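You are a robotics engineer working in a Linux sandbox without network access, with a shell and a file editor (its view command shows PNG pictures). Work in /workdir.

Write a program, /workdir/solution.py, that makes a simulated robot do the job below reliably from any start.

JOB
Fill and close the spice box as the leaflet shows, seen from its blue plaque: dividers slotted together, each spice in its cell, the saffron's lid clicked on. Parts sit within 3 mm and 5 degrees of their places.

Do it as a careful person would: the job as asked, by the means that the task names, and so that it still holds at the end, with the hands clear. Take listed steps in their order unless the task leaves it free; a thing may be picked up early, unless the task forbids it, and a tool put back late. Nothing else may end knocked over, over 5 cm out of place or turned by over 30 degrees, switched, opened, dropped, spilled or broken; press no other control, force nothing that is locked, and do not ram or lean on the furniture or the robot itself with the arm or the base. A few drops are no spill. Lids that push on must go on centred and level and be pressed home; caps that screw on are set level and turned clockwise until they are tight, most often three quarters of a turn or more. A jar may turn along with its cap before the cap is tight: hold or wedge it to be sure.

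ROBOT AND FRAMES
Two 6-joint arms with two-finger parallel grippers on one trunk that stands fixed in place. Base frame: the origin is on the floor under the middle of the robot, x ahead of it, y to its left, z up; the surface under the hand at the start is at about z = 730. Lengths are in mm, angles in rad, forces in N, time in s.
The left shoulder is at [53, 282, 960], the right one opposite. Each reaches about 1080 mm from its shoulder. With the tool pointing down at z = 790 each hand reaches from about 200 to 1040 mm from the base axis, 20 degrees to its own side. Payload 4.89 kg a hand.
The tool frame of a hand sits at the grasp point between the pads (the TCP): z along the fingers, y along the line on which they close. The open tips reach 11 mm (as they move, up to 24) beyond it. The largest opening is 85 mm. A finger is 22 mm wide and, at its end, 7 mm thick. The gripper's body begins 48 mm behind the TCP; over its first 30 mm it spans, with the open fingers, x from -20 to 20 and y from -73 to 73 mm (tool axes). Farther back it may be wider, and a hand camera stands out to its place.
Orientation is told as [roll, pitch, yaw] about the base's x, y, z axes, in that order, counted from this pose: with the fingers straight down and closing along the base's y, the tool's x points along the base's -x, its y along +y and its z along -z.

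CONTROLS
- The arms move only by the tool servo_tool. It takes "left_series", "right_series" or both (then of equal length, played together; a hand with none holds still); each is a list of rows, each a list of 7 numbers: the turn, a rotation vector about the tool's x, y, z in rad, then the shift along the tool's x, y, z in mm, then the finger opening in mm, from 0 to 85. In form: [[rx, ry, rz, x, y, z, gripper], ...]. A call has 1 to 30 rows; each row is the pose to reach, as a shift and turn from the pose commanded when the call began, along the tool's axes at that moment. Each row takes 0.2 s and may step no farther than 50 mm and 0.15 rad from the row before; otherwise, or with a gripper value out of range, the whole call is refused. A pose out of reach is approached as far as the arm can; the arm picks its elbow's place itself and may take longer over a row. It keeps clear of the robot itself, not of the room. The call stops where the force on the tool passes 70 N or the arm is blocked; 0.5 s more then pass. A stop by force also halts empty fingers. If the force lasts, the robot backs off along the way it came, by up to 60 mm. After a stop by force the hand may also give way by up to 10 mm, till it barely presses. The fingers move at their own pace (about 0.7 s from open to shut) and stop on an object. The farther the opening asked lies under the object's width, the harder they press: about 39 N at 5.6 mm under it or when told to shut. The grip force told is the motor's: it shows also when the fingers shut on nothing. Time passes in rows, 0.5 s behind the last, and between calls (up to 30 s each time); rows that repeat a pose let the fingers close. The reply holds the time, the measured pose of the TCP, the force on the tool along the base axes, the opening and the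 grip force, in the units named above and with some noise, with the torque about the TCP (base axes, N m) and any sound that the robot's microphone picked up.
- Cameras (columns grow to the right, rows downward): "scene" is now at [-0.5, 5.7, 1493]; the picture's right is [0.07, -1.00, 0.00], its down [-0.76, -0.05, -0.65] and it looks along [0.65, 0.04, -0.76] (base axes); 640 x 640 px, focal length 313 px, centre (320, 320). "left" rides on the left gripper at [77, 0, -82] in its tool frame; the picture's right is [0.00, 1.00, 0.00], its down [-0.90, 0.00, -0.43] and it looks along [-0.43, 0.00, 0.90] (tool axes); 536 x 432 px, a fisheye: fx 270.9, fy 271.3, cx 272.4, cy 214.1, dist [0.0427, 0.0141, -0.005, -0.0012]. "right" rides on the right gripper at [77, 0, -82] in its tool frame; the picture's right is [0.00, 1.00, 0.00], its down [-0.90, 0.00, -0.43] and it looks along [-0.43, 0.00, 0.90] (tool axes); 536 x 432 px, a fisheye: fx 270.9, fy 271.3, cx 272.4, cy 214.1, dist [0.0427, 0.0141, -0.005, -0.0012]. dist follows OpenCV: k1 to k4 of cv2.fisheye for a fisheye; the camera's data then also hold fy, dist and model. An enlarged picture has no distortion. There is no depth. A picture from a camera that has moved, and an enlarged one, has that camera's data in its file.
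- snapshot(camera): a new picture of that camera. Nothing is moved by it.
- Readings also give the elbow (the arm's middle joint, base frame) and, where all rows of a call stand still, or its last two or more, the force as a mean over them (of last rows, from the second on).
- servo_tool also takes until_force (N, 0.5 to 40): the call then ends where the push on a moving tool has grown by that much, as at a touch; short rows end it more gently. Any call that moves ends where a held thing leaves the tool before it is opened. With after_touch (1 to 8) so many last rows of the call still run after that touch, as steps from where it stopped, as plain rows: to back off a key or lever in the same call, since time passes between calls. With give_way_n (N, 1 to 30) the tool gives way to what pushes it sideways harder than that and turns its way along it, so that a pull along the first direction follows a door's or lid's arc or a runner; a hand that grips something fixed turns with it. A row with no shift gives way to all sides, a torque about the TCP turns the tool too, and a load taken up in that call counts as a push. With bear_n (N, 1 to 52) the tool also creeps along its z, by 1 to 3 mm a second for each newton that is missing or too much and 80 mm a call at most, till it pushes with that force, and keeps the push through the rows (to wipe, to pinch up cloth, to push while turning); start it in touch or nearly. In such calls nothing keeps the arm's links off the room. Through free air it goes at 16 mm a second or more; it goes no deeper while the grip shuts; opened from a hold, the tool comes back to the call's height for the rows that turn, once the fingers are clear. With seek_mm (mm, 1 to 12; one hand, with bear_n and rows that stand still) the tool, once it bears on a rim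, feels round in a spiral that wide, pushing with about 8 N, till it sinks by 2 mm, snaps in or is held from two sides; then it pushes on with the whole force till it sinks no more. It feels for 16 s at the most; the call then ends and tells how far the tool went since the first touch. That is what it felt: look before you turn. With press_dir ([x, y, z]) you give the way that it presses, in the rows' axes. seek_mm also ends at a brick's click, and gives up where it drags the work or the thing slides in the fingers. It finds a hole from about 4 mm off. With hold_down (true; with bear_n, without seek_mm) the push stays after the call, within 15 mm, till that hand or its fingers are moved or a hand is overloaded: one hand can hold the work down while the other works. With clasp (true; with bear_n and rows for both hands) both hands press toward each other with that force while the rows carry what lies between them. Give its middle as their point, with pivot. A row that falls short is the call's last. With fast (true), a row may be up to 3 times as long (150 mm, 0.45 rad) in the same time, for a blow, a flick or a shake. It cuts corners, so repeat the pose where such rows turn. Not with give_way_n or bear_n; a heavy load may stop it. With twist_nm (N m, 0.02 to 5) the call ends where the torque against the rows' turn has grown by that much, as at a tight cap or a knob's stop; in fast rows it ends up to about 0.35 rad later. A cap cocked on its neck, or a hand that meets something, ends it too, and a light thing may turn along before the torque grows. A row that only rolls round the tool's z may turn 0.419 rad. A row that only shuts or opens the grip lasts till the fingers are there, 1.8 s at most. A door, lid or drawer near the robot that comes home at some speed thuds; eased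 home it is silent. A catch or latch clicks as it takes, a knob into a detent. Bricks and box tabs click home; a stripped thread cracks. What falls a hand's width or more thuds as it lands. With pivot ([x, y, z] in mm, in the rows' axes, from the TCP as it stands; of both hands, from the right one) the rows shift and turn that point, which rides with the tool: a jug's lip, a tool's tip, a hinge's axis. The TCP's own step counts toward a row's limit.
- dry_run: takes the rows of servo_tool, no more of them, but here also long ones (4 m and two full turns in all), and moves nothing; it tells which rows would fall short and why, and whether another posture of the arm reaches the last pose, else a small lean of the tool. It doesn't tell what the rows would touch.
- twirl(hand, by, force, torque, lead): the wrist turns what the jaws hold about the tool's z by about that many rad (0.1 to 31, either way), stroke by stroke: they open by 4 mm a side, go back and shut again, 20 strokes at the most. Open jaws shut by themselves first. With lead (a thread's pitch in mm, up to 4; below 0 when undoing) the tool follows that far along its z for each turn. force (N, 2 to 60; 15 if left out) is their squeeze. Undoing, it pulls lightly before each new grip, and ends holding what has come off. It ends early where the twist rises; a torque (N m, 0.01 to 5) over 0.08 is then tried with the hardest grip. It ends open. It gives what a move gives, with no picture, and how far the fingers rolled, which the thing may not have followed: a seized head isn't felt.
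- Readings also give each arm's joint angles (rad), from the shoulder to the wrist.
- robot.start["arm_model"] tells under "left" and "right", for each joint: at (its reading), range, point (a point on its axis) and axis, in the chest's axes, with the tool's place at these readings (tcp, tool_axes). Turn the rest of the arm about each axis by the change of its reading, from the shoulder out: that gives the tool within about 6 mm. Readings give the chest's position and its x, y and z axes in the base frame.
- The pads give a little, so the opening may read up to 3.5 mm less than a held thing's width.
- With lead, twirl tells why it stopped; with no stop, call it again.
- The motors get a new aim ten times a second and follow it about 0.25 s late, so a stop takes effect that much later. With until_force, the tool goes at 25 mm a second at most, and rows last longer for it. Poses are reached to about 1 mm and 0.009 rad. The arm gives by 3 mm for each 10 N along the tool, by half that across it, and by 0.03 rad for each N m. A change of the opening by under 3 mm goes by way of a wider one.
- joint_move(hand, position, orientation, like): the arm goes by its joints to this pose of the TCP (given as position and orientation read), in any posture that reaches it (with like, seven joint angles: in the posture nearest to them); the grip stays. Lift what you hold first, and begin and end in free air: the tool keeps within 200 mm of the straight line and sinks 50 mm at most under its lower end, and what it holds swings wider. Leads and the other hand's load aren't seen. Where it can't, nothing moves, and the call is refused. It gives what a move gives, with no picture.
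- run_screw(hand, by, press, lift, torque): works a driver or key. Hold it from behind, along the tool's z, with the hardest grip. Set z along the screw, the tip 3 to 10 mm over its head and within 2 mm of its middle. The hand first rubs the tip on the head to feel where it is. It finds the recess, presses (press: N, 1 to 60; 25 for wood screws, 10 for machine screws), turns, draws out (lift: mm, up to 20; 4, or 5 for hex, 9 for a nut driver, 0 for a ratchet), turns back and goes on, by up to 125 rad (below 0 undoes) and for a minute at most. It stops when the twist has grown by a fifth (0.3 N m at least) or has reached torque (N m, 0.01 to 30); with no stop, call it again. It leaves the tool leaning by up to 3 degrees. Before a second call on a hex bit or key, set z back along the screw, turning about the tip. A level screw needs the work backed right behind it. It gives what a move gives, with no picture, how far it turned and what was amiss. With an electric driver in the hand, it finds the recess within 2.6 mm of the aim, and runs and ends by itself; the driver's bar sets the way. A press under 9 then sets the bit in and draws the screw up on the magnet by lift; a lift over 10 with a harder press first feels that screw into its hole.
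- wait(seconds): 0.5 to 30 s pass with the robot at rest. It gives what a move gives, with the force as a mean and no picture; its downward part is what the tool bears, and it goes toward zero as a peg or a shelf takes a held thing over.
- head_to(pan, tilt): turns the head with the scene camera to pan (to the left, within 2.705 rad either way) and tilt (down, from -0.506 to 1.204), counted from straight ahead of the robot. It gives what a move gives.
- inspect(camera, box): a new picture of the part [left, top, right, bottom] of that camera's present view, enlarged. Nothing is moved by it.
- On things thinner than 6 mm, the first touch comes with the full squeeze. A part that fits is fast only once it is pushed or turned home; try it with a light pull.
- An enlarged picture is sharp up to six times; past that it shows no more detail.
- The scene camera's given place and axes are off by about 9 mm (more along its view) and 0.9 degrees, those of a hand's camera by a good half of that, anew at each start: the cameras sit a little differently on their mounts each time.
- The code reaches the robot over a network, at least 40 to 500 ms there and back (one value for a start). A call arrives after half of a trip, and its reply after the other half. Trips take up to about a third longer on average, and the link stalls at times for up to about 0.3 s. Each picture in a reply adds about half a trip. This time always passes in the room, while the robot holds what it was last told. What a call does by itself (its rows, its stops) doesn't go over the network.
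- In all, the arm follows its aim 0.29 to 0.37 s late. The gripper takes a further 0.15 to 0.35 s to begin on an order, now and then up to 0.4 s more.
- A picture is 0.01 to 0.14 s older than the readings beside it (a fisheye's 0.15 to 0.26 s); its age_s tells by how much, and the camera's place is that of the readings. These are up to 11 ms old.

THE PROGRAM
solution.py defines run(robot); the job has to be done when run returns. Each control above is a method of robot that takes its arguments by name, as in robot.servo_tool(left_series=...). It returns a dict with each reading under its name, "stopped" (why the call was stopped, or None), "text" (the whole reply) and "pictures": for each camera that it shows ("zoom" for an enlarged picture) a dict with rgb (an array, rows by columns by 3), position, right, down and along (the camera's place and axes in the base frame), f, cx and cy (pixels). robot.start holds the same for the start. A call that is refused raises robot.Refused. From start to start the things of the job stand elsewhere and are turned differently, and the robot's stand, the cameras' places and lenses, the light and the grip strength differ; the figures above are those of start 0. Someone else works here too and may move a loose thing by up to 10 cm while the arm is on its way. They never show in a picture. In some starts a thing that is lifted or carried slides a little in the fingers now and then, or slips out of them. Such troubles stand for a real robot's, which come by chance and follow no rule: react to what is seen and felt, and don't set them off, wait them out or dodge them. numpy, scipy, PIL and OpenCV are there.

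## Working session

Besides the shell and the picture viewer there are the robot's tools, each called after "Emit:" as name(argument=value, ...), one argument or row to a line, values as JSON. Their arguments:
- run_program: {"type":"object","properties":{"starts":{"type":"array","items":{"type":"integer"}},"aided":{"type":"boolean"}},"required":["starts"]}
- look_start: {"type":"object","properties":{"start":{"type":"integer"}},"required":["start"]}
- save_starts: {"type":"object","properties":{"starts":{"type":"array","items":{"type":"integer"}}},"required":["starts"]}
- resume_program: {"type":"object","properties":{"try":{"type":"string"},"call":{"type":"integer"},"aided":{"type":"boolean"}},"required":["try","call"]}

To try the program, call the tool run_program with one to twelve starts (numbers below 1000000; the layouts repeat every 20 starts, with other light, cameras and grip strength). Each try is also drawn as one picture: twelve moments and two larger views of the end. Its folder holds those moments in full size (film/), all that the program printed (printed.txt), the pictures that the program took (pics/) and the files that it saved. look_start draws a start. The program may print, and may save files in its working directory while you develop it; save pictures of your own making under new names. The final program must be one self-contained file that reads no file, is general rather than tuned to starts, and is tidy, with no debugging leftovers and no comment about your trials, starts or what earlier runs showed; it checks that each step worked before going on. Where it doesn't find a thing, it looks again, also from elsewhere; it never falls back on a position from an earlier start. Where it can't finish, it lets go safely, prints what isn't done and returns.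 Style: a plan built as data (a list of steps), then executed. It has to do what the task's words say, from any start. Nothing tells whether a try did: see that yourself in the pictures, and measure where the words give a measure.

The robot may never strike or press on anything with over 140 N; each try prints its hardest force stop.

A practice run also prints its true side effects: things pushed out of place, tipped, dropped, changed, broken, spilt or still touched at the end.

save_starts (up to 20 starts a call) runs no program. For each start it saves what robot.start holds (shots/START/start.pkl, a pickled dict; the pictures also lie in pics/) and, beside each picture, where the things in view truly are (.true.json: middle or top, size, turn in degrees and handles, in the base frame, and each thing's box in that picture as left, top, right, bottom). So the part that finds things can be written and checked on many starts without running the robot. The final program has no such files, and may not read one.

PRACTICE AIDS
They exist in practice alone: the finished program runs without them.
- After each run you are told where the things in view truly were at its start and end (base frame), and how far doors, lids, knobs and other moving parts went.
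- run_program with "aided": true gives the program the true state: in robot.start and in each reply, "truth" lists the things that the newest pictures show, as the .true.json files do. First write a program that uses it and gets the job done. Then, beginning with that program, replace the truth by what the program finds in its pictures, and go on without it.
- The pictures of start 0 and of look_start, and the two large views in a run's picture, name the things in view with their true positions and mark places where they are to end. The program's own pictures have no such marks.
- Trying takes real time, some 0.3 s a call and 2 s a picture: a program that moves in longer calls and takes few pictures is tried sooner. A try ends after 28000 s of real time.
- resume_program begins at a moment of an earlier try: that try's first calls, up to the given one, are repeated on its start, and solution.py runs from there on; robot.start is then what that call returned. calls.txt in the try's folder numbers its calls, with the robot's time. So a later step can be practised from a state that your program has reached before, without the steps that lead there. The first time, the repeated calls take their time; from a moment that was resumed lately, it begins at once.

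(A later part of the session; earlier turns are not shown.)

```bash
cd /workdir && cat src/c_find.py
```

```text
# ---------------------------------------------------------------- finding the parts

# edges: the radii that show from close by; depth: how far down the fingers take it
Disc = namedtuple("Disc", "shade radius edges high wide depth")
DISCS = {name: Disc(seen, CUP_RIM, (23.05, 24.75), CUP_HIGH, CUP_WIDE, 13.0) for name, seen in {
    "turmeric": (0.25, 1.22, -0.27), "chilli": (0.94, 0.13, -0.70), "cumin": (0.25, 0.35, -0.81),
    "cardamom": (-0.25, 0.59, -0.60), "saffron": (0.69, 0.71, -0.41), "salt": (0.0, 0.0, 0.14),
    "nigella": (0.01, -0.03, -1.12), "rose": (0.61, -0.28, -0.26), "sumac": (0.43, -0.33, -0.88)}.items()}
DISCS["cap"] = Disc((0.61, 0.77, -0.40), CAP_RADIUS, (CAP_RADIUS,), CAP_HIGH, 2 * CAP_RADIUS, 9.0)
BOX_PROFILE = ((BOX_HALF, 0.3), (BOX_HALF, BOX_WALL - TABLE), (LIP_HALF, BOX_TOP - TABLE))
LID_PROFILE = ((LID_HALF, 0.3), (LID_HALF, LID_HIGH))
DIVIDER_PASSES = ((1.8, any_change, 0.02), (0.8, any_change, 0.02))
WOOD_PASSES = ((7.0, off_wood, 0.08), (3.0, off_wood, 0.08), (1.2, brightness, 0.06), (0.8, brightness, 0.06))


def square_outline(view, foot, axes, profile, gap=0.0):
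    """The silhouette of a square, stepped part; gap leaves out the middle of the side at -x.

    A side seen at a grazing angle mirrors the table, so that its outline is of no use.
    """
    eye = (view.at - foot) @ axes
    spread = np.linspace(-88, 88, 36)
    points, along, outward = [], [], []
    for side in range(4):
        normal, tangent = heading(side * np.pi / 2), heading((side + 1) * np.pi / 2)
        half, height = max(profile, key=lambda step: (step[0] - eye @ normal) / (eye[2] - step[1]))
        steps = spread[np.abs(spread) > gap] if side == 2 else spread
        points.append(half * normal + height * UP + steps[:, None] * tangent)
        along.append(np.tile(tangent, (len(steps), 1)))
        grazing = 0.0 < (eye @ normal - half) / eye[2] < 0.4
        outward.append(np.tile(normal * (not grazing), (len(steps), 1)))
    points, along, outward = (np.concatenate(part) @ axes.T for part in (points, along, outward))
    return foot + points, along, outward


def box_outline(view, box):
    return square_outline(view, at_height(box, TABLE), turn(box[2] * UP), BOX_PROFILE, PLAQUE_HALF + 8)


def support(marks):
    """The share of an outline's visible points that lie on an edge."""
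    return sum(edge.sum() for _, edge in marks) / max(sum(seen.sum() for seen, _ in marks), 1)


def fit_box(view, guess):
    """The box near a guess, as x, y and yaw; None unless enough of it shows, lengthwise and across."""
    place, marks = max((fit_outline([view], box_outline, guess, passes)
                        for passes in (WOOD_PASSES, ((3.0, brightness, 0.06),) + WOOD_PASSES[2:])),
                       key=lambda fit: support(fit[1]))
    facing = box_outline(view, place)[2][marks[0][1]] @ heading(place[2])
    sides = min((np.abs(facing) > 0.5).sum(), (np.abs(facing) < 0.5).sum())
    dbg('   square', place, support(marks), sides)
    return place if support(marks) > 0.5 and sides >= 12 else None


def fit_lid(views, top, axes):
    """The lid, which may lean, near a guess: the middle of its top and its axes; or None."""
    def placed(change):
        return top + change[:3], turn(change[3:]) @ axes

    def outline(view, change):
        middle, turned = placed(change)
        return square_outline(view, middle - LID_HIGH * turned[:, 2], turned, LID_PROFILE)

    change, marks = fit_outline(views, outline, np.zeros(6), ((12.0, off_wood, 0.08),) + WOOD_PASSES,
                                lambda change: change * [0.05, 0.05, 0.05, 10, 10, 2])
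    dbg('   lid', change, support(marks))
    return placed(change) if support(marks) > 0.6 else None


def find_square(views, middle, half, glass=None):
    """Roughly where a wooden frame is, as x, y and yaw (of any of its sides); else None.

    glass tells the lid, through which the table shows, from the empty box.
    """
    grid = Grid(middle, np.add(half, 140), BOX_WALL, 3.0)
    wood, weight = grid.blend(views, red_wood)
    seen = weight > 0.003
    best, best_yaw = np.full(wood.shape, -1.0), np.zeros(wood.shape)
    for yaw in np.radians(np.arange(0, 90, 3)):
        ring = np.maximum(*np.abs(grid.kernel(160, yaw)))
        rim, around, inside = (
            average(wood * seen, mask) / np.maximum(average(seen, mask), 0.55)
            for mask in ((ring > 86) & (ring < 99), (ring > 104) & (ring < 116), (ring > 30) & (ring < 70)))
        score = rim - 0.7 * around
        if glass is not None:
            score -= ramp(inside, 0.1, 0.4) if glass else ramp(inside, 0.25, 0.05)
        best_yaw[score > best] = yaw
        best = np.maximum(best, score)
    within = (np.abs(grid.points[..., :2] - middle[:2]) <= half).all(-1)
    for cell in grid.peaks(best * within, 100, 0.45, 1):
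        dbg('   find_square', glass, grid.points[cell], best[cell])
        return np.array([*grid.points[cell][:2], best_yaw[cell]])
    return None


def face_plaque(views, box):
    """The box with its yaw set to the gaze of someone in front of the plaque; None if unclear."""
    blue = []
    for quarter in range(4):
        ahead, left = heading(box[2] + quarter * np.pi / 2), heading(box[2] + (quarter + 1) * np.pi / 2)
        depth, side = np.meshgrid(np.arange(88.0, 112.0), np.arange(-20.0, 21.0, 4), indexing="ij")
        points = at_height(box, BOX_WALL) - depth[..., None] * ahead + side[..., None] * left
        blue.append(sum((blueness(view.colours(points)) * view.sees(points)).mean(1).sum() for view in views))
    second, first = np.argsort(blue)[-2:]
    if blue[first] < 1.5 or blue[second] > 0.4 * blue[first]:
        return None
    return np.array([box[0], box[1], wrap(box[2] + first * np.pi / 2)])


def pale_wood(colour):
    red, yellow, light = np.moveaxis(shade(colour), -1, 0)
    return ramp(yellow, 0.08, 0.2) * ramp(red - yellow, 0.1, 0.0) * ramp(light, -0.85, -0.45)


def darkness(colour):
    return ramp(brightness(colour), 0.62, 0.3)


def find_rack(views, middle, half):
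    """Roughly where the full rack is: x, y and the heading from its dark to its pale dividers."""
    grid = Grid(middle, np.add(half, 120), RACK_TOP, 2.0)
    pale, dark, filled = (grid.blend(views, feature)[0] for feature in (
        pale_wood, darkness, lambda colour: np.maximum(darkness(colour), ramp(warmth(colour), 0.05, 0.12))))
    best, best_yaw = np.full(pale.shape, -1.0), np.zeros(pale.shape)
    for yaw in np.radians(np.arange(0, 180, 3)):
        across, along = grid.kernel(130, yaw)
        bar = np.abs(along) < DIVIDER_HALF
        ends = (np.abs(np.abs(along) - DIVIDER_HALF - 14) < 6) & (np.abs(across) < 50)
        clutter = average(filled, ends)
        for way in (1, -1):
            def near(slots, way=way, across=across, bar=bar):
                return bar & (np.min([np.abs(way * across - RACK_PITCH * k) for k in slots], 0) < 3.5)
            ridges = average(pale, near((0.5, 1.5)) * 3.0 - near((0.0, 1.0, 2.0)) * 2.0) * 2
            score = np.minimum(ridges, 0.5) + 0.5 * average(dark, near((-0.5, -1.5))) - 0.5 * clutter
            best_yaw[score > best] = yaw + (way < 0) * np.pi
            best = np.maximum(best, score)
    for cell in grid.peaks(best, 100, 0.3, 1):
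        return np.array([*grid.points[cell][:2], wrap(best_yaw[cell])])
    return None


def roundness(views, grid, radius):
    """For each cell, how well the pictures show a circle of this radius around it (up to 1)."""
    x, y = grid.kernel(radius + 4)
    ring = np.exp(-0.5 * ((np.hypot(x, y) - radius) / grid.step) ** 2)
    angle = 2 * np.arctan2(y, x)
    total, weights = 0.0, 1e-3
    for view in views:
        seen = view.sees(grid.points, 4.0)
        image = cv2.GaussianBlur(np.sqrt(view.colours(grid.points)).astype(np.float32), (0, 0), 0.7)
        down, right = (np.gradient(image, grid.step, axis=k) for k in (0, 1))
        xx, yy, xy = (cv2.GaussianBlur((a * b).sum(-1), (0, 0), 0.8)
                      for a, b in ((down, down), (right, right), (down, right)))
        energy = (xx + yy + 0.0004 / grid.step) / np.maximum(seen, 1e-6)
        score = (average((xx - yy) / energy, ring * np.cos(angle))
                 + average(2 * xy / energy, ring * np.sin(angle))) * 2 / np.pi
        weight = (average(seen, ring) > 0.97) * unit(grid.points - view.at)[..., 2] ** 4
        total, weights = total + score * weight, weights + weight
    return total / weights


def disc_shade(views, place):
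    """The shade of the disc at a place, from the view that looks most steeply on it."""
    points = Grid(place, 11, place[2], 2.0).points
    clear = [view for view in views if view.sees(points).all()]
    if not clear:
        return np.full(3, 9.0)
    view = min(clear, key=lambda view: unit(place - view.at)[2])
    return shade(np.median(view.colours(points).reshape(-1, 3), 0))


def has_shade(seen, disc):
    """Whether a shade is that of a disc, and no other spice's is clearly nearer."""
    def gap(other):
        return np.linalg.norm(np.subtract(seen, other.shade) * [1.0, 1.0, 0.45])

    return gap(disc) < min(0.3, min(map(gap, DISCS.values())) + 0.12)


def round_places(views, middle, half, z, radius):
    """Where circles show at one height: a list of (roundness, place, shade), the roundest first."""
    grid = Grid(middle, np.add(half, radius + 6), z, 1.25)
    score = roundness(views, grid, radius)
    return [(score[cell], grid.points[cell], disc_shade(views, grid.points[cell]))
            for cell in grid.peaks(score, 60, 0.3, 40)]


def circle_outline(_, circle):
    angles = np.linspace(0, 2 * np.pi, 72, endpoint=False)
    outward = np.stack([np.cos(angles), np.sin(angles), 0 * angles], 1)
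    return circle[:3] + circle[3] * outward, np.cross(UP, outward), outward


def fit_disc(views, place, disc):
    """The middle of a disc's upper face, or None; its height is measured if there are several views."""
    ring = circle_outline(None, np.append(place, disc.radius))[0]
    clear = sorted((view for view in views if view.sees(ring).mean() > 0.8),
                   key=lambda view: unit(place - view.at)[2])[:3]
    if len(clear) < min(len(views), 2):
        return None
    stiff = 0.05 if len(views) > 1 else 30.0
    circle, marks = fit_outline(clear, circle_outline, [*place, disc.radius],
                                ((3.0, any_change, 0.03), (1.2, any_change, 0.03)),
                                lambda circle: [stiff * (circle[2] - place[2])])
    shares = sorted(support([mark]) for mark in marks)
    dbg('   disc', circle, shares)
    return circle[:3] if abs(circle[3] - disc.radius) < 1.7 and min(shares[-2:]) > (0.55 if len(views) > 1 else 0.4) else None


def find_disc(views, circles, disc):
    """The first of the round places that proves to be this disc; else None."""
    for _, place, seen in circles:
        top = fit_disc(views, place, disc) if has_shade(seen, disc) else None
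        if top is not None and abs(top[2] - place[2]) < 7:
            return at_height(top, TABLE + disc.high) if abs(top[2] - TABLE - disc.high) < 5 else top
    return None


def centre_disc(view, guess, disc, reach):
    """The middle of a disc's top to a fraction of a mm, from an enlarged view; None if not within reach."""
    grid = Grid(guess, disc.radius + reach + 4, guess[2], 0.3)
    score = np.mean([roundness([view], grid, radius) for radius in disc.edges], 0)
    score[np.linalg.norm(grid.points - guess, axis=-1) > reach] = 0.0
    dbg('   centre', guess, grid.points.reshape(-1, 3)[score.argmax()] - guess, score.max())
    return grid.points.reshape(-1, 3)[score.argmax()] if score.max() > 0.4 else None


def divider_outline(top, axes, thick=DIVIDER_THICK):
    """The edges of a divider's upper face, which runs along the x of its axes."""
    steps = np.concatenate([np.linspace(-87, -35, 14), np.linspace(-24, 24, 12), np.linspace(35, 87, 14)])
    x, y = np.eye(3)[:2]
    points, along, outward = [], [], []
    for way in (1, -1):
        points += [step * x + way * thick / 2 * y for step in steps]
        along += [x] * len(steps)
        outward += [way * y] * len(steps)
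    for way in (1, -1):
        points += [way * DIVIDER_HALF * x + step * y for step in np.linspace(-1.2, 1.2, 5)]
        along += [y] * 5
        outward += [way * x] * 5
    return top + np.array(points) @ axes.T, np.array(along) @ axes.T, np.array(outward) @ axes.T


def find_divider(view, guess, is_pale, reach=11.0):
    """A standing divider's top near a guess, both as x, y, z and yaw, from a view along it; or None."""
    def edges(middle, yaw, steps, offsets, axis):
        points = middle + steps[:, None, None] * heading(yaw) + offsets[:, None] * heading(yaw + np.pi / 2)
        slope = gaussian_filter1d(any_change(view.colours(points)), 2.0, axis=axis, order=1)
        return ramp(np.linalg.norm(slope, axis=-1) * view.sees(points), 0.002, 0.012)

    offsets, width = np.arange(-reach - 4, reach + 4.1, 0.25), int(4 * DIVIDER_THICK)
    lines = []
    for yaw in guess[3] + np.radians(np.arange(-6, 6.1, 0.4)):
        rise = edges(guess[:3], yaw, np.arange(-84.0, 85.0, 2.0), offsets, 1).mean(0)
        pair = np.sqrt(rise[:-width] * rise[width:])
        lines.append((pair.max(), yaw, offsets[pair.argmax()] + DIVIDER_THICK / 2))
    score, yaw, aside = max(lines)
    middle = guess[:3] + aside * heading(yaw + np.pi / 2)
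    steps = np.arange(-135.0, 135.1, 0.25)
    sides = edges(middle, yaw, steps, np.arange(-5, 5.1, 0.25), 1)
    sides = np.minimum(sides[:, 7:14].max(1), sides[:, 27:34].max(1))
    ends = maximum_filter(edges(middle, yaw, steps, np.linspace(-1.5, 1.5, 5), 0).mean(1), 9)
    beyond = np.abs(steps) - DIVIDER_HALF
    fits = sum(np.convolve(evidence, mask / mask.sum(), "same") * weight for evidence, mask, weight in (
        (sides, beyond < 0, 2.0), (sides, np.abs(beyond + 6) < 5, 1.0), (sides, np.abs(beyond - 6) < 5, -1.0),
        (ends, np.abs(beyond) < 0.2, 1.0)))
    middle = middle + steps[fits.argmax()] * heading(yaw)
    place, marks = fit_outline([view], lambda _, top: divider_outline(top[:3], turn(top[3] * UP), top[4]),
                               [*middle, yaw, DIVIDER_THICK], DIVIDER_PASSES)
    light = shade(np.median(view.colours(divider_outline(place[:3], turn(place[3] * UP), 0.0)[0]), 0))[2]
    dbg('   divider fit', place, score, fits.max(), support(marks), light)
    clear = score > 0.5 and fits.max() > 2.4 and support(marks) > 0.5
    return place[:4] if clear and (light > -0.57) == is_pale else None
```

```bash
cd /workdir && cat src/d_hand.py
```

```text
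# ---------------------------------------------------------------- the hands

ARM_LENGTH, WRIST_LINK, WRIST_ASIDE, TOOL_LENGTH = 817.0, 100.0, 134.0, 242.0


class Trouble(Exception):
    """A step did not come out as it should."""


def pose(place, yaw, pitch=0.0, roll=0.0):
    return np.array([*place[:3], yaw, pitch, roll], float)


def shifted(start, x=0.0, y=0.0, z=0.0):
    return start + [x, y, z, 0, 0, 0]


class Hand:
    """One arm.  A pose is (x, y, z, yaw, pitch, roll), in the frame that its camera measures in."""

    def __init__(self, robot, side):
        self.robot, self.side = robot, side
        self.lens = robot.start["pictures"][side]
        self.shoulder = np.add(robot.start["chest position"], robot.start["arm_model"][side]["point"][0])
        self.mount, self.offset = np.zeros(7), np.zeros(3)
        self.held_width, self.sounds = 0.0, []
        self.note(robot.start)
        self.ordered, self.grip = self.reading.copy(), min(self.opening, 85.0)

    def note(self, reply):
        self.reply = reply
        self.reading = np.array([*reply[f"{self.side}_position"], *reply[f"{self.side}_orientation"][::-1]])
        self.opening = reply[f"{self.side}_width"]
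        self.torque = reply[f"{self.side}_wrist_torque"] @ tool_axes(*self.reading[3:])
        self.sounds.append(str(reply.get("heard")))

    @property
    def at(self):
        return shifted(self.reading, *self.offset)

    @property
    def aim(self):
        return shifted(self.ordered, *self.offset)

    def bearing(self, place):
        """The heading from the shoulder to a place."""
        return float(np.arctan2(place[1] - self.shoulder[1], place[0] - self.shoulder[0]))

    def slack(self, goal):
        """How much farther the arm could stretch at a pose."""
        fingers = tool_axes(*goal[3:])[:, 2]
        wrist = goal[:3] - TOOL_LENGTH * fingers
        skew = np.arcsin(min(WRIST_ASIDE / apart(wrist, self.shoulder), 1.0))
        plane = self.bearing(wrist) + np.sign(self.shoulder[1]) * skew
        joint = wrist - WRIST_LINK * unit(np.cross(fingers, heading(plane + np.pi / 2))) - self.shoulder
        return ARM_LENGTH - float(np.hypot(joint @ heading(plane), joint[2]))

    def lookout(self, place, height, yaw, pitch):
        """The pose that puts the camera at a height over a place, or as near to that as it reaches."""
        for back in range(0, 600, 15):
            lean = min(pitch, 0.3 - np.arctan2(back, height - TABLE))
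            eye = at_height(place, height) - back * heading(self.bearing(place))
            goal = pose(eye - tool_axes(yaw, lean) @ CAMERA_AT, yaw, lean)
            if self.slack(goal) > 15:
                break
        return goal

    def play(self, poses, grip=None, **options):
        """Run through poses, one to a row; gives why the call was stopped, or None."""
        self.grip = self.grip if grip is None else grip
        path = np.array([self.ordered] + [shifted(step, *-self.offset) for step in poses])
        axes = tool_axes(*path[0, 3:])
        rows = [[*turn_vector(axes.T @ tool_axes(*step[3:])), *(step[:3] - path[0, :3]) @ axes, self.grip]
                for step in path[1:]]
        self.note(self.robot.servo_tool(**{f"{self.side}_series": np.array(rows).tolist()}, **options))
        stopped = self.reply["stopped"]
        self.ordered = path[-1]
        if stopped:
            fine = np.linspace(path[:-1], path[1:], 21).reshape(-1, 6)
            self.ordered = fine[np.linalg.norm((fine - self.reading) * [1, 1, 1, 100, 100, 100], axis=1).argmin()]
        elif "bear_n" in options:
            self.ordered = self.ordered.copy()
            self.ordered[2] = self.reading[2]
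        slipped = "left the tool" in (stopped or "") or self.opening < self.held_width / 2
        if slipped or np.linalg.norm((self.ordered - self.reading) * [1, 1, 1, 100, 100, 100]) > 6:
            self.ordered = self.reading.copy()
        dbg('   play', self.side, len(poses), options, stopped and (stopped[:17] + ' touch' if 'as much as' in stopped else stopped), self.at, round(self.reply[self.side + '_contact_force'][2], 1), round(self.torque[1], 2), self.opening, sound(self.reply))
        if slipped:
            self.held_width = 0.0
            raise Trouble("the part slipped out of the fingers")
        return stopped

    def line(self, goal, step, grip=None, rest=3, **options):
        """Go straight to a pose in rows of at most step mm, then rest; gives why it stopped, or None."""
        start = self.aim
        count = max(np.linalg.norm(goal[:3] - start[:3]) / step, np.linalg.norm(goal[3:] - start[3:]) / 0.13)
        shares = np.linspace(0, 1, int(count) + 2)[1:]
        if step > 10 and len(shares) > 1:
            shares = np.concatenate([[shares[0] / 3], shares[:-1], [1 - shares[0] / 3, 1.0]])
        poses = [start + share * (goal - start) for share in shares] + [goal] * rest
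        size = 30 if np.abs(goal[3:] - start[3:]).sum() < 2.8 else 20
        for first in range(0, len(poses), size):
            stopped = self.play(poses[first:first + size], grip, **options)
            if stopped:
                return stopped
        return None

    def move(self, goal, step=40.0, grip=None, rest=3):
        """Go through free air to a pose."""
        for _ in range(2):
            stopped = self.line(goal, step, grip, rest)
            if not stopped and np.linalg.norm(self.at[:3] - goal[:3]) < 8:
                return
            if stopped or np.linalg.norm(self.reply[f"{self.side}_contact_force"]) > 12:
                break
        raise Trouble(f"the {self.side} hand did not get to its place ({stopped})")

    def settle(self, goal):
        """Take out the small error that a move leaves."""
        for _ in range(2):
            error = goal - self.at
            if np.abs(error * [1, 1, 0.3, 110, 60, 60]).max() < 0.65:
                break
            self.play([self.aim + 0.8 * error] * 3)

    def touch(self, goal, force, step):
        """Go towards a pose until something pushes back; tells whether it did."""
        stopped = self.line(goal, step, rest=0, until_force=force)
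        if stopped and "as much as was asked" not in stopped:
            raise Trouble(f"the {self.side} hand was stopped ({stopped})")
        return bool(stopped)

    def rise(self, z, step=25.0):
        if self.aim[2] < z - 2:
            self.move(pose(at_height(self.aim, z), *self.aim[3:]), step, rest=0)

    def travel(self, goal, clear, step=40.0, grip=None):
        """Go to a pose, crossing over at no less than the clear height."""
        self.rise(clear)
        if goal[2] < clear - 2:
            self.move(pose(at_height(goal, clear), *goal[3:]), step, grip, rest=0)
        self.move(goal, step, grip)

    def approach(self, goal, grip=None):
        """Go straight to a pose, feeling the way over the last stretch; tells whether it got there."""
        way = goal - self.aim
        share = 1.0 - 130.0 / max(np.linalg.norm(way[:3]), 1.0)
        if share > 0.1 or np.abs(way[3:]).max() > 0.2 or grip not in (None, self.grip):
            self.move(pose(self.aim[:3] + max(share, 0.0) * way[:3], *goal[3:]), grip=grip, rest=0)
        if self.touch(goal, 4, 5):
            return False
        self.play([goal] * 2)
        return True

    def set_grip(self, opening):
        self.held_width = 0.0
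        self.play([self.aim] * 5, opening)

    def grasp(self, width):
        """Shut the fingers on a part of this width."""
        self.set_grip(0.0)
        if abs(self.opening - width) > min(3.5, width / 2):
            raise Trouble(f"the fingers shut to {self.opening:.0f} mm, not {width:.0f} mm")
        self.held_width = self.opening

    def release(self):
        self.set_grip(min(self.opening + 11.0, 85.0))

    def feel(self, top, force):
        """Press on a spot from above with the shut fingertips; gives its height."""
        over = pose(top + (fingertip(0.0) + 16) * UP, self.aim[3])
        self.travel(over, over[2], 20)
        self.set_grip(0.0)
        met = self.touch(shifted(over, z=-23), 3, 1)
        if met and self.at[2] < over[2] - 11:
            self.touch(shifted(self.aim, z=-4 - 0.3 * force), force - 3, 1)
        height = self.at[2] - fingertip(0.0)
        self.rise(over[2])
        return height

    def look(self, around=None):
        """A picture: the whole view, or the part that holds the given points, enlarged."""
        if around is None:
            picture = self.robot.snapshot(camera=self.side)["pictures"][self.side]
        else:
            axes = tool_axes(*self.reading[3:])
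            right, down, along = (axes @ CAMERA_AXES).T
            blind = View({**self.lens, "position": self.reading[:3] + axes @ CAMERA_AT,
                          "right": right, "down": down, "along": along}, self.opening, self.mount)
            pixels = blind.project(np.reshape(around, (-1, 3)))
            size = np.array(self.lens["rgb"].shape[1::-1])
            low = np.clip(pixels.min(0) - 8, 0, size - 60)
            high = np.clip(pixels.max(0) + 8, low + 50, size - 1)
            picture = self.robot.inspect(camera=self.side, box=[int(v) for v in (*low, *high)])["pictures"]["zoom"]
        view = View(picture, self.opening, self.mount)
        gap = view.tool_at - self.reading[:3] - self.offset
        if np.linalg.norm(gap) < 3:
            self.offset = self.offset + 0.25 * gap
        return view


def cube(middle, half):
    return np.asarray(middle[:3]) + np.array(np.meshgrid(*[[-1, 1]] * 3)).T.reshape(-1, 3) * half
```

```bash
cd /workdir && head -c 29000 src/e_job.py
```

```text
# ---------------------------------------------------------------- knowing where things are

CLEAR = TABLE + 130.0
BACK = 700.0  # the leaflets stand beyond this x
PARKED = {"left": pose((470, 470, 1060), 0.0), "right": pose((470, -450, 1060), 0.0)}
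SURVEY_HEIGHT, SURVEY_LIMIT = TABLE + 400.0, 790.0
SURVEY_SHIFTS = ((0, 0), (-50, 70), (-25, -70), (60, 30), (-90, -30))  # other standpoints for each try
SPICE_SPOTS = {
    "left": ((360, 130), (510, 180), (650, 130), (780, 170)),
    "right": ((350, -80), (500, -50), (650, -80), (780, -50), (770, -300), (600, -330), (430, -300))}
CALIBRATION_VIEWS = (  # the camera's shift ahead and its height over the box, the tool's yaw and pitch
    (0, 260, 0.0, 0.3), (0, 230, 1.45, 0.3), (0, 300, 0.7, 0.0), (-85, 250, 0.0, -0.2),
    (0, 190, -0.6, 0.2), (0, 230, -1.45, 0.3))
MOUNT_SPREAD = np.array([6, 6, 6, 0.012, 0.012, 0.012, 3])


class Job:
    """The two hands and all that is known about the parts."""

    def __init__(self, robot):
        self.left, self.right = Hand(robot, "left"), Hand(robot, "right")
        self.busy = self.right
        self.attempt = 0
        self.box = self.rack = None  # x, y and yaw
        self.places = {}  # for each part, where the middle of its top last was: x, y, z and yaw
        self.barred = []  # grips that met something on the way down, as poses
        self.taken = None  # the name of the part in hand, and the pose in which it was gripped

    def use(self, hand):
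        if hand is not self.busy:
            park(self.busy)
        self.busy = hand
        return hand

    def in_box(self, ahead, left, z):
        """A place in the box, as told from its plaque."""
        return at_height(self.box, z) + turn(self.box[2] * UP) @ [ahead, left, 0.0]

    def room_at(self, point, place, strangers):
        """How far a point is from whatever stands around the part at a place."""
        def from_block(middle, yaw, half):
            local = ((point - at_height(middle, 0.0)) @ turn(yaw * UP))[:2]
            return np.linalg.norm(np.maximum(np.abs(local) - half, 0.0))

        lid, discs = self.places["lid"], [self.places[name] for name in DISCS if name in self.places]
        gaps = [apart(point, other) - CUP_WIDE / 2 for other in discs + strangers if apart(other, place) > 30]
        gaps += [from_block(lid, lid[3], LID_HALF), from_block(self.rack, self.rack[2], (65, DIVIDER_HALF))]
        if apart(place, self.box) > BOX_HALF:
            gaps.append(from_block(self.box, self.box[2], BOX_HALF))
        return min(gaps)


def needed(found, what):
    if found is None:
        raise Trouble(f"{what} is not to be seen")
    return found


def park(hand):
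    hand.travel(PARKED[hand.side], TABLE + 250, grip=85.0)


def look_from(hand, place, height, yaw=0.0, pitch=0.1):
    hand.travel(hand.lookout(place, height, yaw, pitch), CLEAR, grip=None if hand.held_width else 85.0)
    return hand.look()


def scan(job, hand, spots):
    """Pictures from high over some spots."""
    views = []
    for spot in np.add(spots, SURVEY_SHIFTS[job.attempt]):
        spot[0] = min(spot[0], SURVEY_LIMIT)
        pitch = np.interp(spot[0], [400, SURVEY_LIMIT], [0.2, 0.0])
        views.append(look_from(job.use(hand), spot, SURVEY_HEIGHT, 0.0, pitch))
    return views


def find_box(job):
    views = scan(job, job.left, ((450, 120), (640, 120)))
    job.box = needed(find_square(views, (600, 90), (300, 250), glass=False), "the box")


def calibrate(job, side):
    """Find how a camera sits on its hand, from several views of the box, and find the plaque."""
    hand = job.use(getattr(job, side))
    if job.attempt:
        job.box = needed(find_square(scan(job, hand, [job.box[:2]]), job.box, 250, glass=False), "the box")
    views = [look_from(hand, job.box + [ahead, 0, 0], BOX_WALL + height, yaw, pitch)
             for ahead, height, yaw, pitch in CALIBRATION_VIEWS]
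    box = needed(find_square(views[:1], job.box, 120), "the box")

    def fit(start, gap, passes, weight):
        def outline(view, values):
            view.set_mount(values[3:])
            return square_outline(view, at_height(values, TABLE), turn(values[2] * UP), BOX_PROFILE, gap)

        return fit_outline(views, outline, start, passes, lambda values: weight * values[3:] / MOUNT_SPREAD)

    values, _ = fit([*box, *hand.mount], 0.0, ((15.0, off_wood, 0.08),) + WOOD_PASSES[:2], 1.0)
    values[:3] = needed(face_plaque(views, values[:3]), "the blue plaque")
    values, marks = fit(values, PLAQUE_HALF + 8, WOOD_PASSES[2:], 0.3)
    dbg('calibrate', hand.side, values, [round(support([m]), 2) for m in marks])
    if min(support([mark]) for mark in marks) < 0.55:
        raise Trouble("the views of the box do not agree")
    hand.offset = hand.offset + (hand.mount[6] - values[9]) * UP
    job.box, hand.mount = values[:3], values[3:]


def find_rack_and_lid(job):
    views = scan(job, job.left, ((450, 300), (620, 300), (780, 300)))
    job.rack = needed(find_rack(views, (570, 340), (220, 200)), "the rack")
    x, y, yaw = needed(find_square(views, (820, 330), 250, glass=True), "the lid")
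    job.places["lid"] = np.array([x, y, TABLE + LID_HIGH, yaw])
    dbg('survey', job.rack, job.places['lid'])


def note_discs(job, views, names, middle, half, lifts=(0.0,)):
    """Seek cups or the cap in a region, standing so much higher than the table, and note where they are."""
    circles = {}
    for name in names:
        disc = DISCS[name]
        for lift in lifts:
            kind = (TABLE + disc.high + lift, disc.radius)
            if kind not in circles:
                circles[kind] = round_places(views, middle, half, *kind)
            top = find_disc(views, circles[kind], disc)
            if top is not None:
                job.places[name] = np.append(top, 0.0)
                break
        else:
            job.places.pop(name, None)
        dbg('noted', name, job.places.get(name))


def find_spices(job, names=tuple(DISCS)):
    """Look over the whole table; what is missed here is sought again when its turn comes."""
    hands = sorted((job.left, job.right), key=lambda hand: hand is not job.busy)
    views = [view for hand in hands for view in scan(job, hand, SPICE_SPOTS[hand.side])]
    note_discs(job, views, names, (640, -70), (450, 430))


def seek_disc(job, name):
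    """Look for a cup or the cap around its last place, where it may also stand on something, then all over."""
    if name in job.places:
        last = job.places[name][:2]
        hand = job.left if last[1] > 0 else job.right
        middle = np.array([min(last[0], SURVEY_LIMIT - 50), last[1]])
        views = scan(job, hand, middle + [(-90, 0), (-20, 90), (50, 0), (-20, -90)])
        lifts = (0.0, BOX_FLOOR - TABLE, BOX_TOP - TABLE, CUP_HIGH, BOX_FLOOR - TABLE + CUP_HIGH - 8)
        note_discs(job, views, [name], last, 200, lifts)
    if name not in job.places:
        find_spices(job, [name])
    return needed(job.places.get(name), f"the {name}")


def sight_disc(view, guess, disc, reach):
    """A cup or the cap within reach of a guess, from one view; or None."""
    circles = round_places([view], guess, reach, guess[2], disc.radius)
    top = find_disc([view], circles, disc)
    return at_height(top, guess[2]) if top is not None and apart(top, guess) < reach else None


def measure_disc(hand, guess, name):
    """Where exactly a cup or the cap is that should be close below the camera."""
    disc = DISCS[name]
    top = centre_disc(hand.look(cube(guess, [disc.radius + 8, disc.radius + 8, 0])), guess, disc, 7)
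    if top is None or not has_shade(disc_shade([hand.look()], top), disc):
        raise Trouble(f"the {name} is not where it should be")
    return top


def sight_box(job, hand, view):
    """Measure the box anew, from higher up if it is not where it was; tells whether it still is there."""
    box = fit_box(view, job.box)
    stayed = box is not None and apart(box, job.box) < 6
    if not stayed:
        views = scan(job, hand, job.box[:2] + [(-90, 0), (0, 0)])
        rough = needed(find_square(views, job.box, 130), "the box")
        box = needed(fit_box(views[1], needed(face_plaque(views, rough), "the blue plaque")), "the box")
        for place in job.places.values():
            if apart(place, job.box) < BOX_HALF:
                shift = turn((box[2] - job.box[2]) * UP) @ (place[:3] - at_height(job.box, 0.0))
                place[:] = [*(at_height(box, 0.0) + shift), place[3] + box[2] - job.box[2]]
    job.box = box
    return stayed


def look_at_box(job, hand):
    """A picture from over the middle of the box, which is measured anew."""
    for _ in range(3):
        view = look_from(hand, job.box, BOX_WALL + 250, 0.0, 0.15)
        if sight_box(job, hand, view):
            return view
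    raise Trouble("the box does not stay in one place")


# ---------------------------------------------------------------- moving the parts

# How a part goes into its place.  depth: how far it goes in; slack: how far short it may seem to stop,
# having slid in the fingers; force and torque: what tells that it has caught; wiggle and swing: the remedy.
Fit = namedtuple("Fit", "depth slack force torque wiggle swing")
DIVIDER_FIT = Fit(DIVIDER_HIGH, 11.0, 1.0, 0.065, 0.7, 0.006)
CUP_FIT = Fit(CUP_HIGH, 12.0, 3.0, np.inf, 1.5, 0.0)
CAP_FIT = Fit(CAP_HIGH - CAP_OVER, 6.8, 3.0, np.inf, 1.0, 0.0)
LID_FIT = Fit(BOX_TOP - BOX_WALL, 1.8, 2.0, np.inf, 1.0, 0.006)
PUT_BACK = Fit(30.0, 8.0, 2.0, np.inf, 0.8, 0.0)


def met_something(job, grip):
    job.barred.append(grip)
    return Trouble("the hand met something on its way down")


def take(job, name, goal, width, part, axes):
    """Lower the open fingers over a part and grip it; gives its place and axes in the tool's frame."""
    hand = job.busy
    hand.settle(pose(at_height(goal, hand.aim[2]), *goal[3:]))
    if hand.touch(pose(at_height(hand.aim, goal[2]), *hand.aim[3:]), 4, 4) and hand.at[2] > goal[2] + 2.5:
        raise met_something(job, goal)
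    hand.grasp(width)
    job.taken = name, hand.aim
    tool = tool_axes(*hand.at[3:])
    dbg('held', name, (part - hand.at[:3]) @ tool)
    return (part - hand.at[:3]) @ tool * [1, 0, 1], tool.T @ axes


def tool_for(held, place, yaw):
    """The tool's pose that brings a held part level to a place and a yaw."""
    tool = turn(yaw * UP) @ held[1].T
    roll, pitch, own_yaw = Rotation.from_matrix(tool @ TOOL_DOWN).as_euler("xyz")
    return pose(place - tool @ held[0], yaw + wrap(own_yaw - yaw), pitch, roll)


def hover(job, goal, z):
    """Measure the box from over its middle, with a part in hand; gives its goal, which follows the box."""
    hand = job.busy
    for _ in range(3):
        carry(hand, pose(at_height(job.box, z), *goal()[3:]))
        if sight_box(job, hand, hand.look()):
            return goal()
    raise Trouble("the box does not stay in one place")


def carry(hand, goal):
    """Move sideways and turn only at the nearer end of the way, clear of what stands at the back."""
    hand.rise(goal[2])
    near, far = sorted((hand.aim, goal), key=lambda end: end[0])
    if far[0] > max(BACK, near[0] + 30):
        hand.move(pose((near[0], far[1], hand.aim[2]), *far[3:]), 25, rest=0)
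    hand.move(goal, 25)


def work_in(hand, goal, fit):
    """Lower a held part into its place, and wiggle it where it catches."""
    start = shifted(goal, z=fit.depth + 10)
    hand.travel(start, hand.aim[2], 15)
    hand.settle(start)
    base = hand.aim

    def down(z, force, step):
        return hand.aim[2] > goal[2] + z and hand.touch(pose(at_height(base, goal[2] + z), *base[3:]), force, step)

    def hangs():
        """Whether one end of the part rests on something."""
        return abs(hand.torque[1]) > fit.torque

    caught = np.inf
    for attempt in range(7):
        if hand.at[2] < caught - 2 and not (attempt and hangs()):
            down(fit.depth - 4, fit.force, 1) or hangs() or down(6, 4, 2) or down(-6, 4, 1)
        caught = hand.at[2]
        dbg('depth', hand.at[2] - goal[2], 'off', hand.at - goal)
        if caught < goal[2] + fit.slack:
            return
        level = pose(at_height(base, hand.aim[2]), *base[3:])
        radius = fit.wiggle * (1 + 0.4 * attempt)
        hand.play([level + [*(radius * heading(k * np.pi / 3))[:2], 0, fit.swing * np.sin(k * 0.7), 0, 0]
                   for k in range(12)] + [level] * 2, bear_n=fit.force)
    raise Trouble("it does not go in")


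def leave(job, top, yaw=0.0):
    """Let go of the part in hand, which stands at this place now."""
    job.busy.release()
    job.places[job.taken[0]] = np.array([*top, yaw])
    job.taken = None


def let_go(job):
    """After trouble: put back what is still held, open the fingers and lift them clear."""
    hand, taken, job.taken = job.busy, job.taken, None
    if taken and hand.held_width:
        origin = taken[1]
        try:
            carry(hand, shifted(origin, z=70))
            work_in(hand, origin, PUT_BACK)
        except Trouble as trouble:
            print(f"  putting it back: {trouble}")
    if taken and apart(hand.at, taken[1]) > 5:
        job.places[taken[0]][[0, 1, 3]] = hand.at[[0, 1, 3]]
    hand.release()
    hand.rise(CLEAR + 20)


# ---------------------------------------------------------------- the steps

def sight_divider(job, hand, name, slot):
    """The top of a divider, where it was last let go or else in its slot of the rack."""
    in_rack = [*(at_height(job.rack, RACK_TOP) + (slot - 1.5) * RACK_PITCH * heading(job.rack[2])),
               job.rack[2] + np.pi / 2]
    for top in ([job.places[name]] if name in job.places else []) + [np.array(in_rack)]:
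        for height in (TABLE + 150, TABLE + 130):
            top[3] = wrap(top[3], np.pi)
            hand.travel(pose(at_height(top, height), top[3]), CLEAR, grip=40.0)
            top = find_divider(hand.look(top[:3] + np.outer([-125, 125], heading(top[3]))), top, slot > 1)
            if top is None:
                break
        else:
            return top
    raise Trouble(f"the {name} is not to be seen")


def fit_divider(job, slot, side):
    """The dark dividers (slots 0 and 1 of the rack) run along the plaque's side, the pale ones across."""
    hand, name = job.use(job.left), f"divider {slot + 1}"
    top = job.places[name] = sight_divider(job, hand, name, slot)
    grip = pose(top[:3] + UP, top[3])
    hand.move(shifted(grip, z=33), grip=18.0)
    held = take(job, name, grip, DIVIDER_THICK, top[:3], turn(top[3] * UP))
    hand.rise(TABLE + 105, 15)
    middle = (side * GROOVE, 0.0) if slot < 2 else (0.0, side * GROOVE)
    quarter = np.pi / 2 if slot < 2 else 0.0
    half_turn = wrap(job.box[2] + quarter, np.pi) - job.box[2]
    goal = hover(job, lambda: tool_for(held, job.in_box(*middle, BOX_TOP), job.box[2] + half_turn), TABLE + 105)
    work_in(hand, goal, DIVIDER_FIT)
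    leave(job, job.in_box(*middle, BOX_TOP), job.box[2] + half_turn)
    height = hand.feel(job.places[name][:3], 7)
    dbg('CHECK divider', height - BOX_TOP)
    if abs(height - BOX_TOP) > 2.5:
        raise Trouble(f"its top is {height - BOX_TOP:.0f} mm over the box's")


def between_cells(job, hand):
    """The yaws that put a hand's fingers in the corners of a cell."""
    yaws = wrap(job.box[2] + np.pi / 4 + np.arange(4) * np.pi / 2)
    return [yaw for yaw in yaws if abs(yaw - hand.bearing(job.box)) < 1.7]


def choose_grip(job, name, target, strangers):
    """The hand for a cup or the cap, its yaw there and over the box, and the lean that it needs to reach."""
    place, options = job.places[name][:3], []
    spread = 45 if place[2] > BOX_TOP else 62
    barred = [grip[3] for grip in job.barred if apart(grip, place) < 100]
    for yaw in np.arange(-1.6, 1.61, 0.1):
        fingers = place + np.outer([-spread, -30, 30, spread], heading(yaw + np.pi / 2))
        merit = min([job.room_at(finger, place, strangers) for finger in fingers] + [24]) - 3 * abs(yaw)
        if barred:
            camera_outward = np.sin(yaw) * (job.box[1] - place[1]) > 0
            merit += 15 * camera_outward + sum(50 * min(abs(yaw - other), 1.0) for other in barred)
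        for hand in (job.left, job.right):
            for lean in np.arange(0.0, -0.51, -0.1):
                ends = [end for end in between_cells(job, hand) if all(
                    hand.slack(pose(at_height(spot, CLEAR), end, lean)) > 15 for spot in (target, job.box))]
                if ends and hand.slack(pose(at_height(place, CLEAR), yaw, lean)) > 15:
                    end = min(ends, key=lambda end: abs(end - yaw))
                    options.append((merit + 60 * lean + 3 * (hand is job.busy), hand, yaw, end, lean))
                    break
    if not options:
        raise Trouble(f"the {name} is out of reach")
    return max(options, key=lambda option: option[0])[1:]


def grip_disc(job, name, yaw, lean):
    """Grip a cup or the cap where it has just been measured; gives how it is held."""
    disc, top = DISCS[name], job.places[name][:3]
    grip = pose(top - disc.depth * UP - fingertip(disc.wide) * tool_axes(yaw, lean)[:, 2], yaw, lean)
    if not job.busy.approach(shifted(grip, z=disc.depth + 8), disc.wide + 12):
        raise met_something(job, grip)
    return take(job, name, grip, disc.wide, top, turn(yaw * UP))


def pick_disc(job, name, target):
    """Find, grip and lift a cup or the cap; gives how it is held, and its yaw for the box."""
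    disc = DISCS[name]

    def come_to(goal):
        job.use(hand).rise(min(goal[2], CLEAR))
        if not hand.approach(goal, 85.0):
            raise met_something(job, pose(guess, yaw))

    for again in range(3):
        guess = (seek_disc(job, name) if again or name not in job.places else job.places[name])[:3]
        hand, yaw, _, lean = choose_grip(job, name, target, [])
        come_to(hand.lookout(guess - 60 * heading(yaw), TABLE + 290, yaw, lean))
        view = hand.look()
        top = sight_disc(view, guess, disc, 9)
        if top is not None:
            break
    else:
        raise Trouble(f"the {name} is not to be seen")
    around = round_places([view], top, 100, TABLE + CUP_HIGH, CUP_RIM)
    hand, yaw, end, lean = choose_grip(job, name, target, [place for score, place, _ in around if score > 0.5])
    dbg('pick', name, top, hand.side, yaw, end, lean)
    come_to(pose(at_height(top, max(top[2], TABLE + CUP_HIGH) + 54), yaw, lean))
    job.places[name][:3] = measure_disc(hand, top, name)
    held = grip_disc(job, name, yaw, lean)
    hand.rise(max(CLEAR - CUP_HIGH + disc.high, hand.aim[2] + 45), 15)
    return held, end - job.box[2]


def cell_top(job, name):
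    """Where the middle of a cup's top, or of the cap's, belongs."""
    ahead, left = CELLS.get(name, CELLS["saffron"])
    return job.in_box(ahead * CELL, left * CELL, BOX_FLOOR + CUP_HIGH + CAP_OVER * (name == "cap"))


def set_down(job, goal, top):
    """Shift a part that stands in its cell, still held, exactly to its goal, and let go of it."""
    hand = job.busy
    hand.settle(pose(at_height(goal, hand.at[2] + 1.5), *goal[3:]))
    hand.touch(shifted(hand.aim, z=-4), 2, 1)
    leave(job, top)
    hand.rise(CLEAR - 40)


def fit_cup(job, name):
    held, yaw = pick_disc(job, name, cell_top(job, name))
    hand = job.busy
    goal = hover(job, lambda: tool_for(held, cell_top(job, name), wrap(job.box[2] + yaw)), CLEAR)
    work_in(hand, goal, CUP_FIT)
    set_down(job, goal, cell_top(job, name))
    hand.move(pose(at_height(goal, CLEAR), *goal[3:]), grip=85.0)
    job.places[name][:3] = measure_disc(hand, cell_top(job, name), name)
    dbg('CHECK cup', job.places[name][:3] - cell_top(job, name))


def fit_cap(job):
    held, yaw = pick_disc(job, "cap", cell_top(job, "cap"))
    hand = job.busy
    goal = hover(job, lambda: tool_for(held, cell_top(job, "cap"), wrap(job.box[2] + yaw)), CLEAR - 20)
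    hand.move(hand.lookout(job.box - 15 * heading(goal[3]), CLEAR + 80, *goal[3:5]), 25)
    top = measure_disc(hand, cell_top(job, "saffron"), "saffron") + CAP_OVER * UP
    job.left.sounds, job.right.sounds = [], []
    work_in(hand, tool_for(held, top, goal[3]), CAP_FIT)
    hand.touch(shifted(hand.aim, z=-10), 15, 1)
    leave(job, top)
    hand.rise(CLEAR - 40)
    if hand.slack(pose(at_height(top, CLEAR), goal[3])) < 15:
        hand = job.use(job.left)
    hand.travel(pose(at_height(top, CLEAR - 20), wrap(goal[3], np.pi)), CLEAR - 20, grip=85.0)
    top = job.places["cap"][:3] = measure_disc(hand, top, "cap")
    height = hand.feel(top, 20)
    clicked = any("snap" in sound for sound in job.left.sounds + job.right.sounds)
    dbg('CHECK cap', height - top[2], clicked, top - cell_top(job, 'cap'))
    if abs(height - top[2]) > (4.0 if clicked else 1.8):
        raise Trouble("it has not clicked on")


def centre_cups(job):
    """See that each cup stands in the middle of its cell, and shift those that do not."""
    for allowed in (1.8, 2.0, 2.3, 2.7):
        hand, astray = job.use(job.left), []
        view = look_at_box(job, hand)
        for name in ["cap" if name == "saffron" else name for name in CELLS]:
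            goal, disc = cell_top(job, name), DISCS[name]
            top = centre_disc(hand.look(cube(goal, [35, 35, 0])), goal, disc, 7)
            dbg('CHECK cell', name, None if top is None else top - goal, top is not None and has_shade(disc_shade([view], top), disc))
            if top is None or apart(top, goal) > allowed:
                astray.append((name, top))
        if not astray:
            return
        for name, top in astray:
            if top is None and name != "cap":
                fit_cup(job, name)
                break
            job.places[name][:3] = needed(top, "the cap")
            yaw = min(between_cells(job, hand), key=abs)
            hand.travel(pose(at_height(top, CLEAR - 25), yaw), CLEAR - 25)
            held = grip_disc(job, name, yaw, 0.0)
            set_down(job, tool_for(held, cell_top(job, name), yaw), cell_top(job, name))
    raise Trouble("not all cups stand in the middle of their cells")


def sight_lid(job, hand):
    """The middle of the lid's top and its yaw."""
    last = job.places["lid"]
    views = [look_from(hand, last[:3] - [back, 0, 0], last[2] + height, 0.0, pitch)
             for back, height, pitch in ((70, 290, 0.0), (30, 220, 0.1))]
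    seen = fit_lid(views, last[:3], turn(last[3] * UP))
    if seen is None:
        x, y, yaw = needed(find_square(views, last, 130, glass=True), "the lid")
        job.places["lid"] = np.array([x, y, TABLE + LID_HIGH, yaw])
        seen = needed(fit_lid(views, job.places["lid"][:3], turn(yaw * UP)), "the lid")
    return np.array([*seen[0], wrap(np.arctan2(seen[1][1, 0], seen[1][0, 0]), np.pi / 2)])


def close_box(job):
    hand = job.use(job.left)
    if apart(job.places["lid"], job.box) > LID_HALF:
        look_at_box(job, hand)
    top = job.places["lid"] = sight_lid(job, hand)
    grip = pose(top[:3] + (KNOB_HIGH - LID_HIGH + 4) * UP, top[3])
    hand.travel(shifted(grip, z=30), max(CLEAR, grip[2] + 30), grip=48.0)
    held = take(job, "lid", grip, KNOB_WIDE, top[:3], turn(top[3] * UP))
    high = max(hand.aim[2] + 20, TABLE + 138)
    hand.rise(high, 15)
    closed, yaw = at_height(job.box, BOX_WALL + LID_HIGH), wrap(job.box[2], np.pi / 2)
    carry(hand, pose(at_height(closed, high), yaw))
    tool = tool_axes(*hand.at[3:])
    place, axes = needed(fit_lid([hand.look()], hand.at[:3] + tool @ held[0], tool @ held[1]), "the lid in hand")
    held = (place - hand.at[:3]) @ tool, tool.T @ axes
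    work_in(hand, tool_for(held, closed, yaw), LID_FIT)
    leave(job, closed, yaw)
    knob = closed + (KNOB_HIGH - LID_HIGH) * UP
    height = hand.feel(knob, 8)
    seen = job.places["lid"] = sight_lid(job, hand)
    dbg('CHECK lid', height - knob[2], seen - [*closed, yaw])
    if abs(height - knob[2]) > 2.0:
        raise Trouble("it does not sit down on the box")


# ---------------------------------------------------------------- the plan

CELLS = {  # in the leaflet's order; each cell is told from the plaque as (ahead, left)
    "sumac": (1, -1), "rose": (1, 0), "nigella": (1, 1),
    "salt": (0, -1), "saffron": (0, 0), "cardamom": (0, 1),
    "cumin": (-1, -1), "chilli": (-1, 0), "turmeric": (-1, 1)}

Step = namedtuple("Step", "name action arguments", defaults=[()])
PLAN = [
    Step("find the box", find_box),
    Step("align the right camera", calibrate, ["right"]),
    Step("align the left camera", calibrate, ["left"]),
    Step("find the rack and the lid", find_rack_and_lid),
    Step("fit the far dark divider", fit_divider, [0, 1]),
    Step("fit the near dark divider", fit_divider, [1, -1]),
    Step("fit the left pale divider", fit_divider, [2, 1]),
    Step("fit the right pale divider", fit_divider, [3, -1]),
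    Step("find the spices", find_spices),
    *(Step(f"put the {name} in its cell", fit_cup, [name]) for name in CELLS),
    Step("click the saffron's lid on", fit_cap),
    Step("centre the cups", centre_cups),
    Step("close the box", close_box),
]


def carry_out(job, step, refused):
    """Try a step until it has worked; tells whether it has."""
    for job.attempt in range(len(SURVEY_SHIFTS)):
        dbg('STEP', step.name, job.attempt)
        try:
            step.action(job, *step.arguments)
            return True
        except (Trouble, refused) as trouble:
            print(f"{step.name}: {trouble}")
            dbg('TROUBLE', trouble)
        try:
            let_go(job)
        except (Trouble, refused) as trouble:
            print(f"  letting go: {trouble}")
    return False


def run(robot):
    job = Job(robot)
    steps = list(PLAN)
    while steps and carry_out(job, steps[0], robot.Refused):
        steps.pop(0)
    try:
        park(job.busy)
    except (Trouble, robot.Refused) as trouble:
        print(f"parking: {trouble}")
    print("Not done: " + "; ".join(step.name for step in steps) if steps else "The box is filled and closed.")
```

```bash
cd /workdir && tail -c +29001 src/e_job.py; cat dev/harness.py dev/build.py dev/lib.py
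```

```text
# ---- dev harness
import pickle as _pickle
np.set_printoptions(suppress=True, linewidth=250, precision=2)
_LOG = []


def _fmt(x):
    if isinstance(x, np.ndarray) and x.ndim == 1 and x.dtype.kind == 'f':
        return '[' + ' '.join(f'{v:.4f}' if abs(v) < 0.1 else f'{v:.3f}' if abs(v) < 4 else f'{v:.2f}' for v in x) + ']'
    if isinstance(x, (float, np.floating)):
        return f'{x:.2f}'
    if isinstance(x, (tuple, list)):
        return '(' + ', '.join(_fmt(v) for v in x) + ')'
    return str(x)


_OUT = []


def dbg(*a):
    line = ' '.join([f'#{len(_LOG) - 1}', *[_fmt(x) for x in a]])
    _OUT.append(line)
    if globals().get('_ECHO'):
        print(line)


def sound(reply):
    known = ('clock', 'left', 'right', 'chest', 'head pan', 'stopped')
    return [l for l in reply['text'].split('\n') if l.strip() and not l.startswith(known)] or ''


def _strip(r):
    r = dict(r)
    r['pictures'] = {k: {a: b for a, b in p.items() if a != 'rgb'} for k, p in r.get('pictures', {}).items()}
    return r


class _Rec:
    def __init__(self, robot):
        self._r = robot
        self.start = robot.start
        self.Refused = robot.Refused
        _LOG.append(('start', {}, _strip(robot.start)))

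    def __getattr__(self, name):
        def call(**kw):
            try:
                r = getattr(self._r, name)(**kw)
            except self.Refused as e:
                _LOG.append((name, kw, str(e)))
                raise
            _LOG.append((name, kw, _strip(r)))
            return r
        return call


_run = run


def run(robot):
    try:
        _run(_Rec(robot))
    except Exception as e:
        import traceback
        _OUT.append('CRASH ' + traceback.format_exc())
        print('CRASH', repr(e))
    finally:
        import time
        _OUT.append(f'CPU {time.process_time():.0f}')
        if type(robot).__name__ != 'Replay':
            _pickle.dump(_LOG, open('log.pkl', 'wb'))
            open('dbg.txt', 'w').write('\n'.join(_OUT) + '\n')
import sys,glob,re
src=''.join(open(f).read() for f in sorted(glob.glob('/workdir/src/*.py')))
if len(sys.argv)>1 and sys.argv[1]=='final':
    src=''.join(l for l in src.splitlines(True) if not l.lstrip().startswith('dbg('))
else:
    src+=open('/workdir/dev/harness.py').read()
    for f in sys.argv[1:]: src+=open(f).read()
compile(src,'solution.py','exec')
open('/workdir/solution.py','w').write(src)
import glob,pickle,numpy as np,cv2
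def load(parts='abcd'):
    src=''.join(open(f).read() for f in sorted(glob.glob('/workdir/src/*.py')) if f.split('/')[-1][0] in parts)
    return src
def thing(t,name): return [x for x in t if x['name']==name]
def getlog(d):
    L=pickle.load(open(d+'/log.pkl','rb'));return L
def getpic(d,L,i,cam=None):
    r=L[i][2];k=cam or list(r['pictures'])[0];p=dict(r['pictures'][k])
    p['rgb']=cv2.imread(picfile(d,L,i,k))[...,::-1].copy();return p
def picfile(d,L,i,k=None):
    k=k or list(L[i][2]['pictures'])[0]
    files=sorted(glob.glob(f'{d}/pics/*_{k}.png'),key=lambda f:int(f.split('/')[-1].split('_')[0]))
    n=sum(1 for e in L[:i] if isinstance(e[2],dict) and k in e[2]['pictures'])
    return files[n]
class Replay:
    replay=True
    class Refused(Exception):pass
    def __init__(s,d):
        s.d=d;s.L=getlog(d);s.i=0;s.start=s.get(0)
    def get(s,i):
        r=dict(s.L[i][2]);r['pictures']={k:getpic(s.d,s.L,i,k) for k in r['pictures']};return r
    def __getattr__(s,name):
        def call(**kw):
            s.i+=1
            if s.i>=len(s.L) or s.L[s.i][0]!=name: raise SystemExit(f'replay diverged at {s.i}: {name}')
            return s.get(s.i)
        return call
def dbg(*a): print(*a)
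import re
def mounts(d):
    M={}
    for l in open(d+'/dbg.txt'):
        m=re.match(r'#\d+ calibrate (\w+) \[(.*?)\]',l)
        if m: M[m.group(1)]=np.array(m.group(2).split(),float)[3:]
    return M
def vec(l,k=0): return np.array(re.findall(r'\[(.*?)\]',l)[k].split(),float)
def lines(d,key): return [(int(l.split()[0][1:]),l.rstrip()) for l in open(d+'/dbg.txt') if key in l]
def getview(G,d,L,i):
    side=L[i][1]['camera'];j=i
    while not isinstance(L[j][2],dict) or f'{side}_width' not in L[j][2]: j-=1
    return G['View'](getpic(d,L,i),L[j][2][f'{side}_width'],mounts(d).get(side,np.zeros(7)))
def env(parts='abcd'):
    G={'dbg':lambda *a:None};exec(load(parts),G);return G
np.set_printoptions(suppress=True,linewidth=200,precision=2)
```

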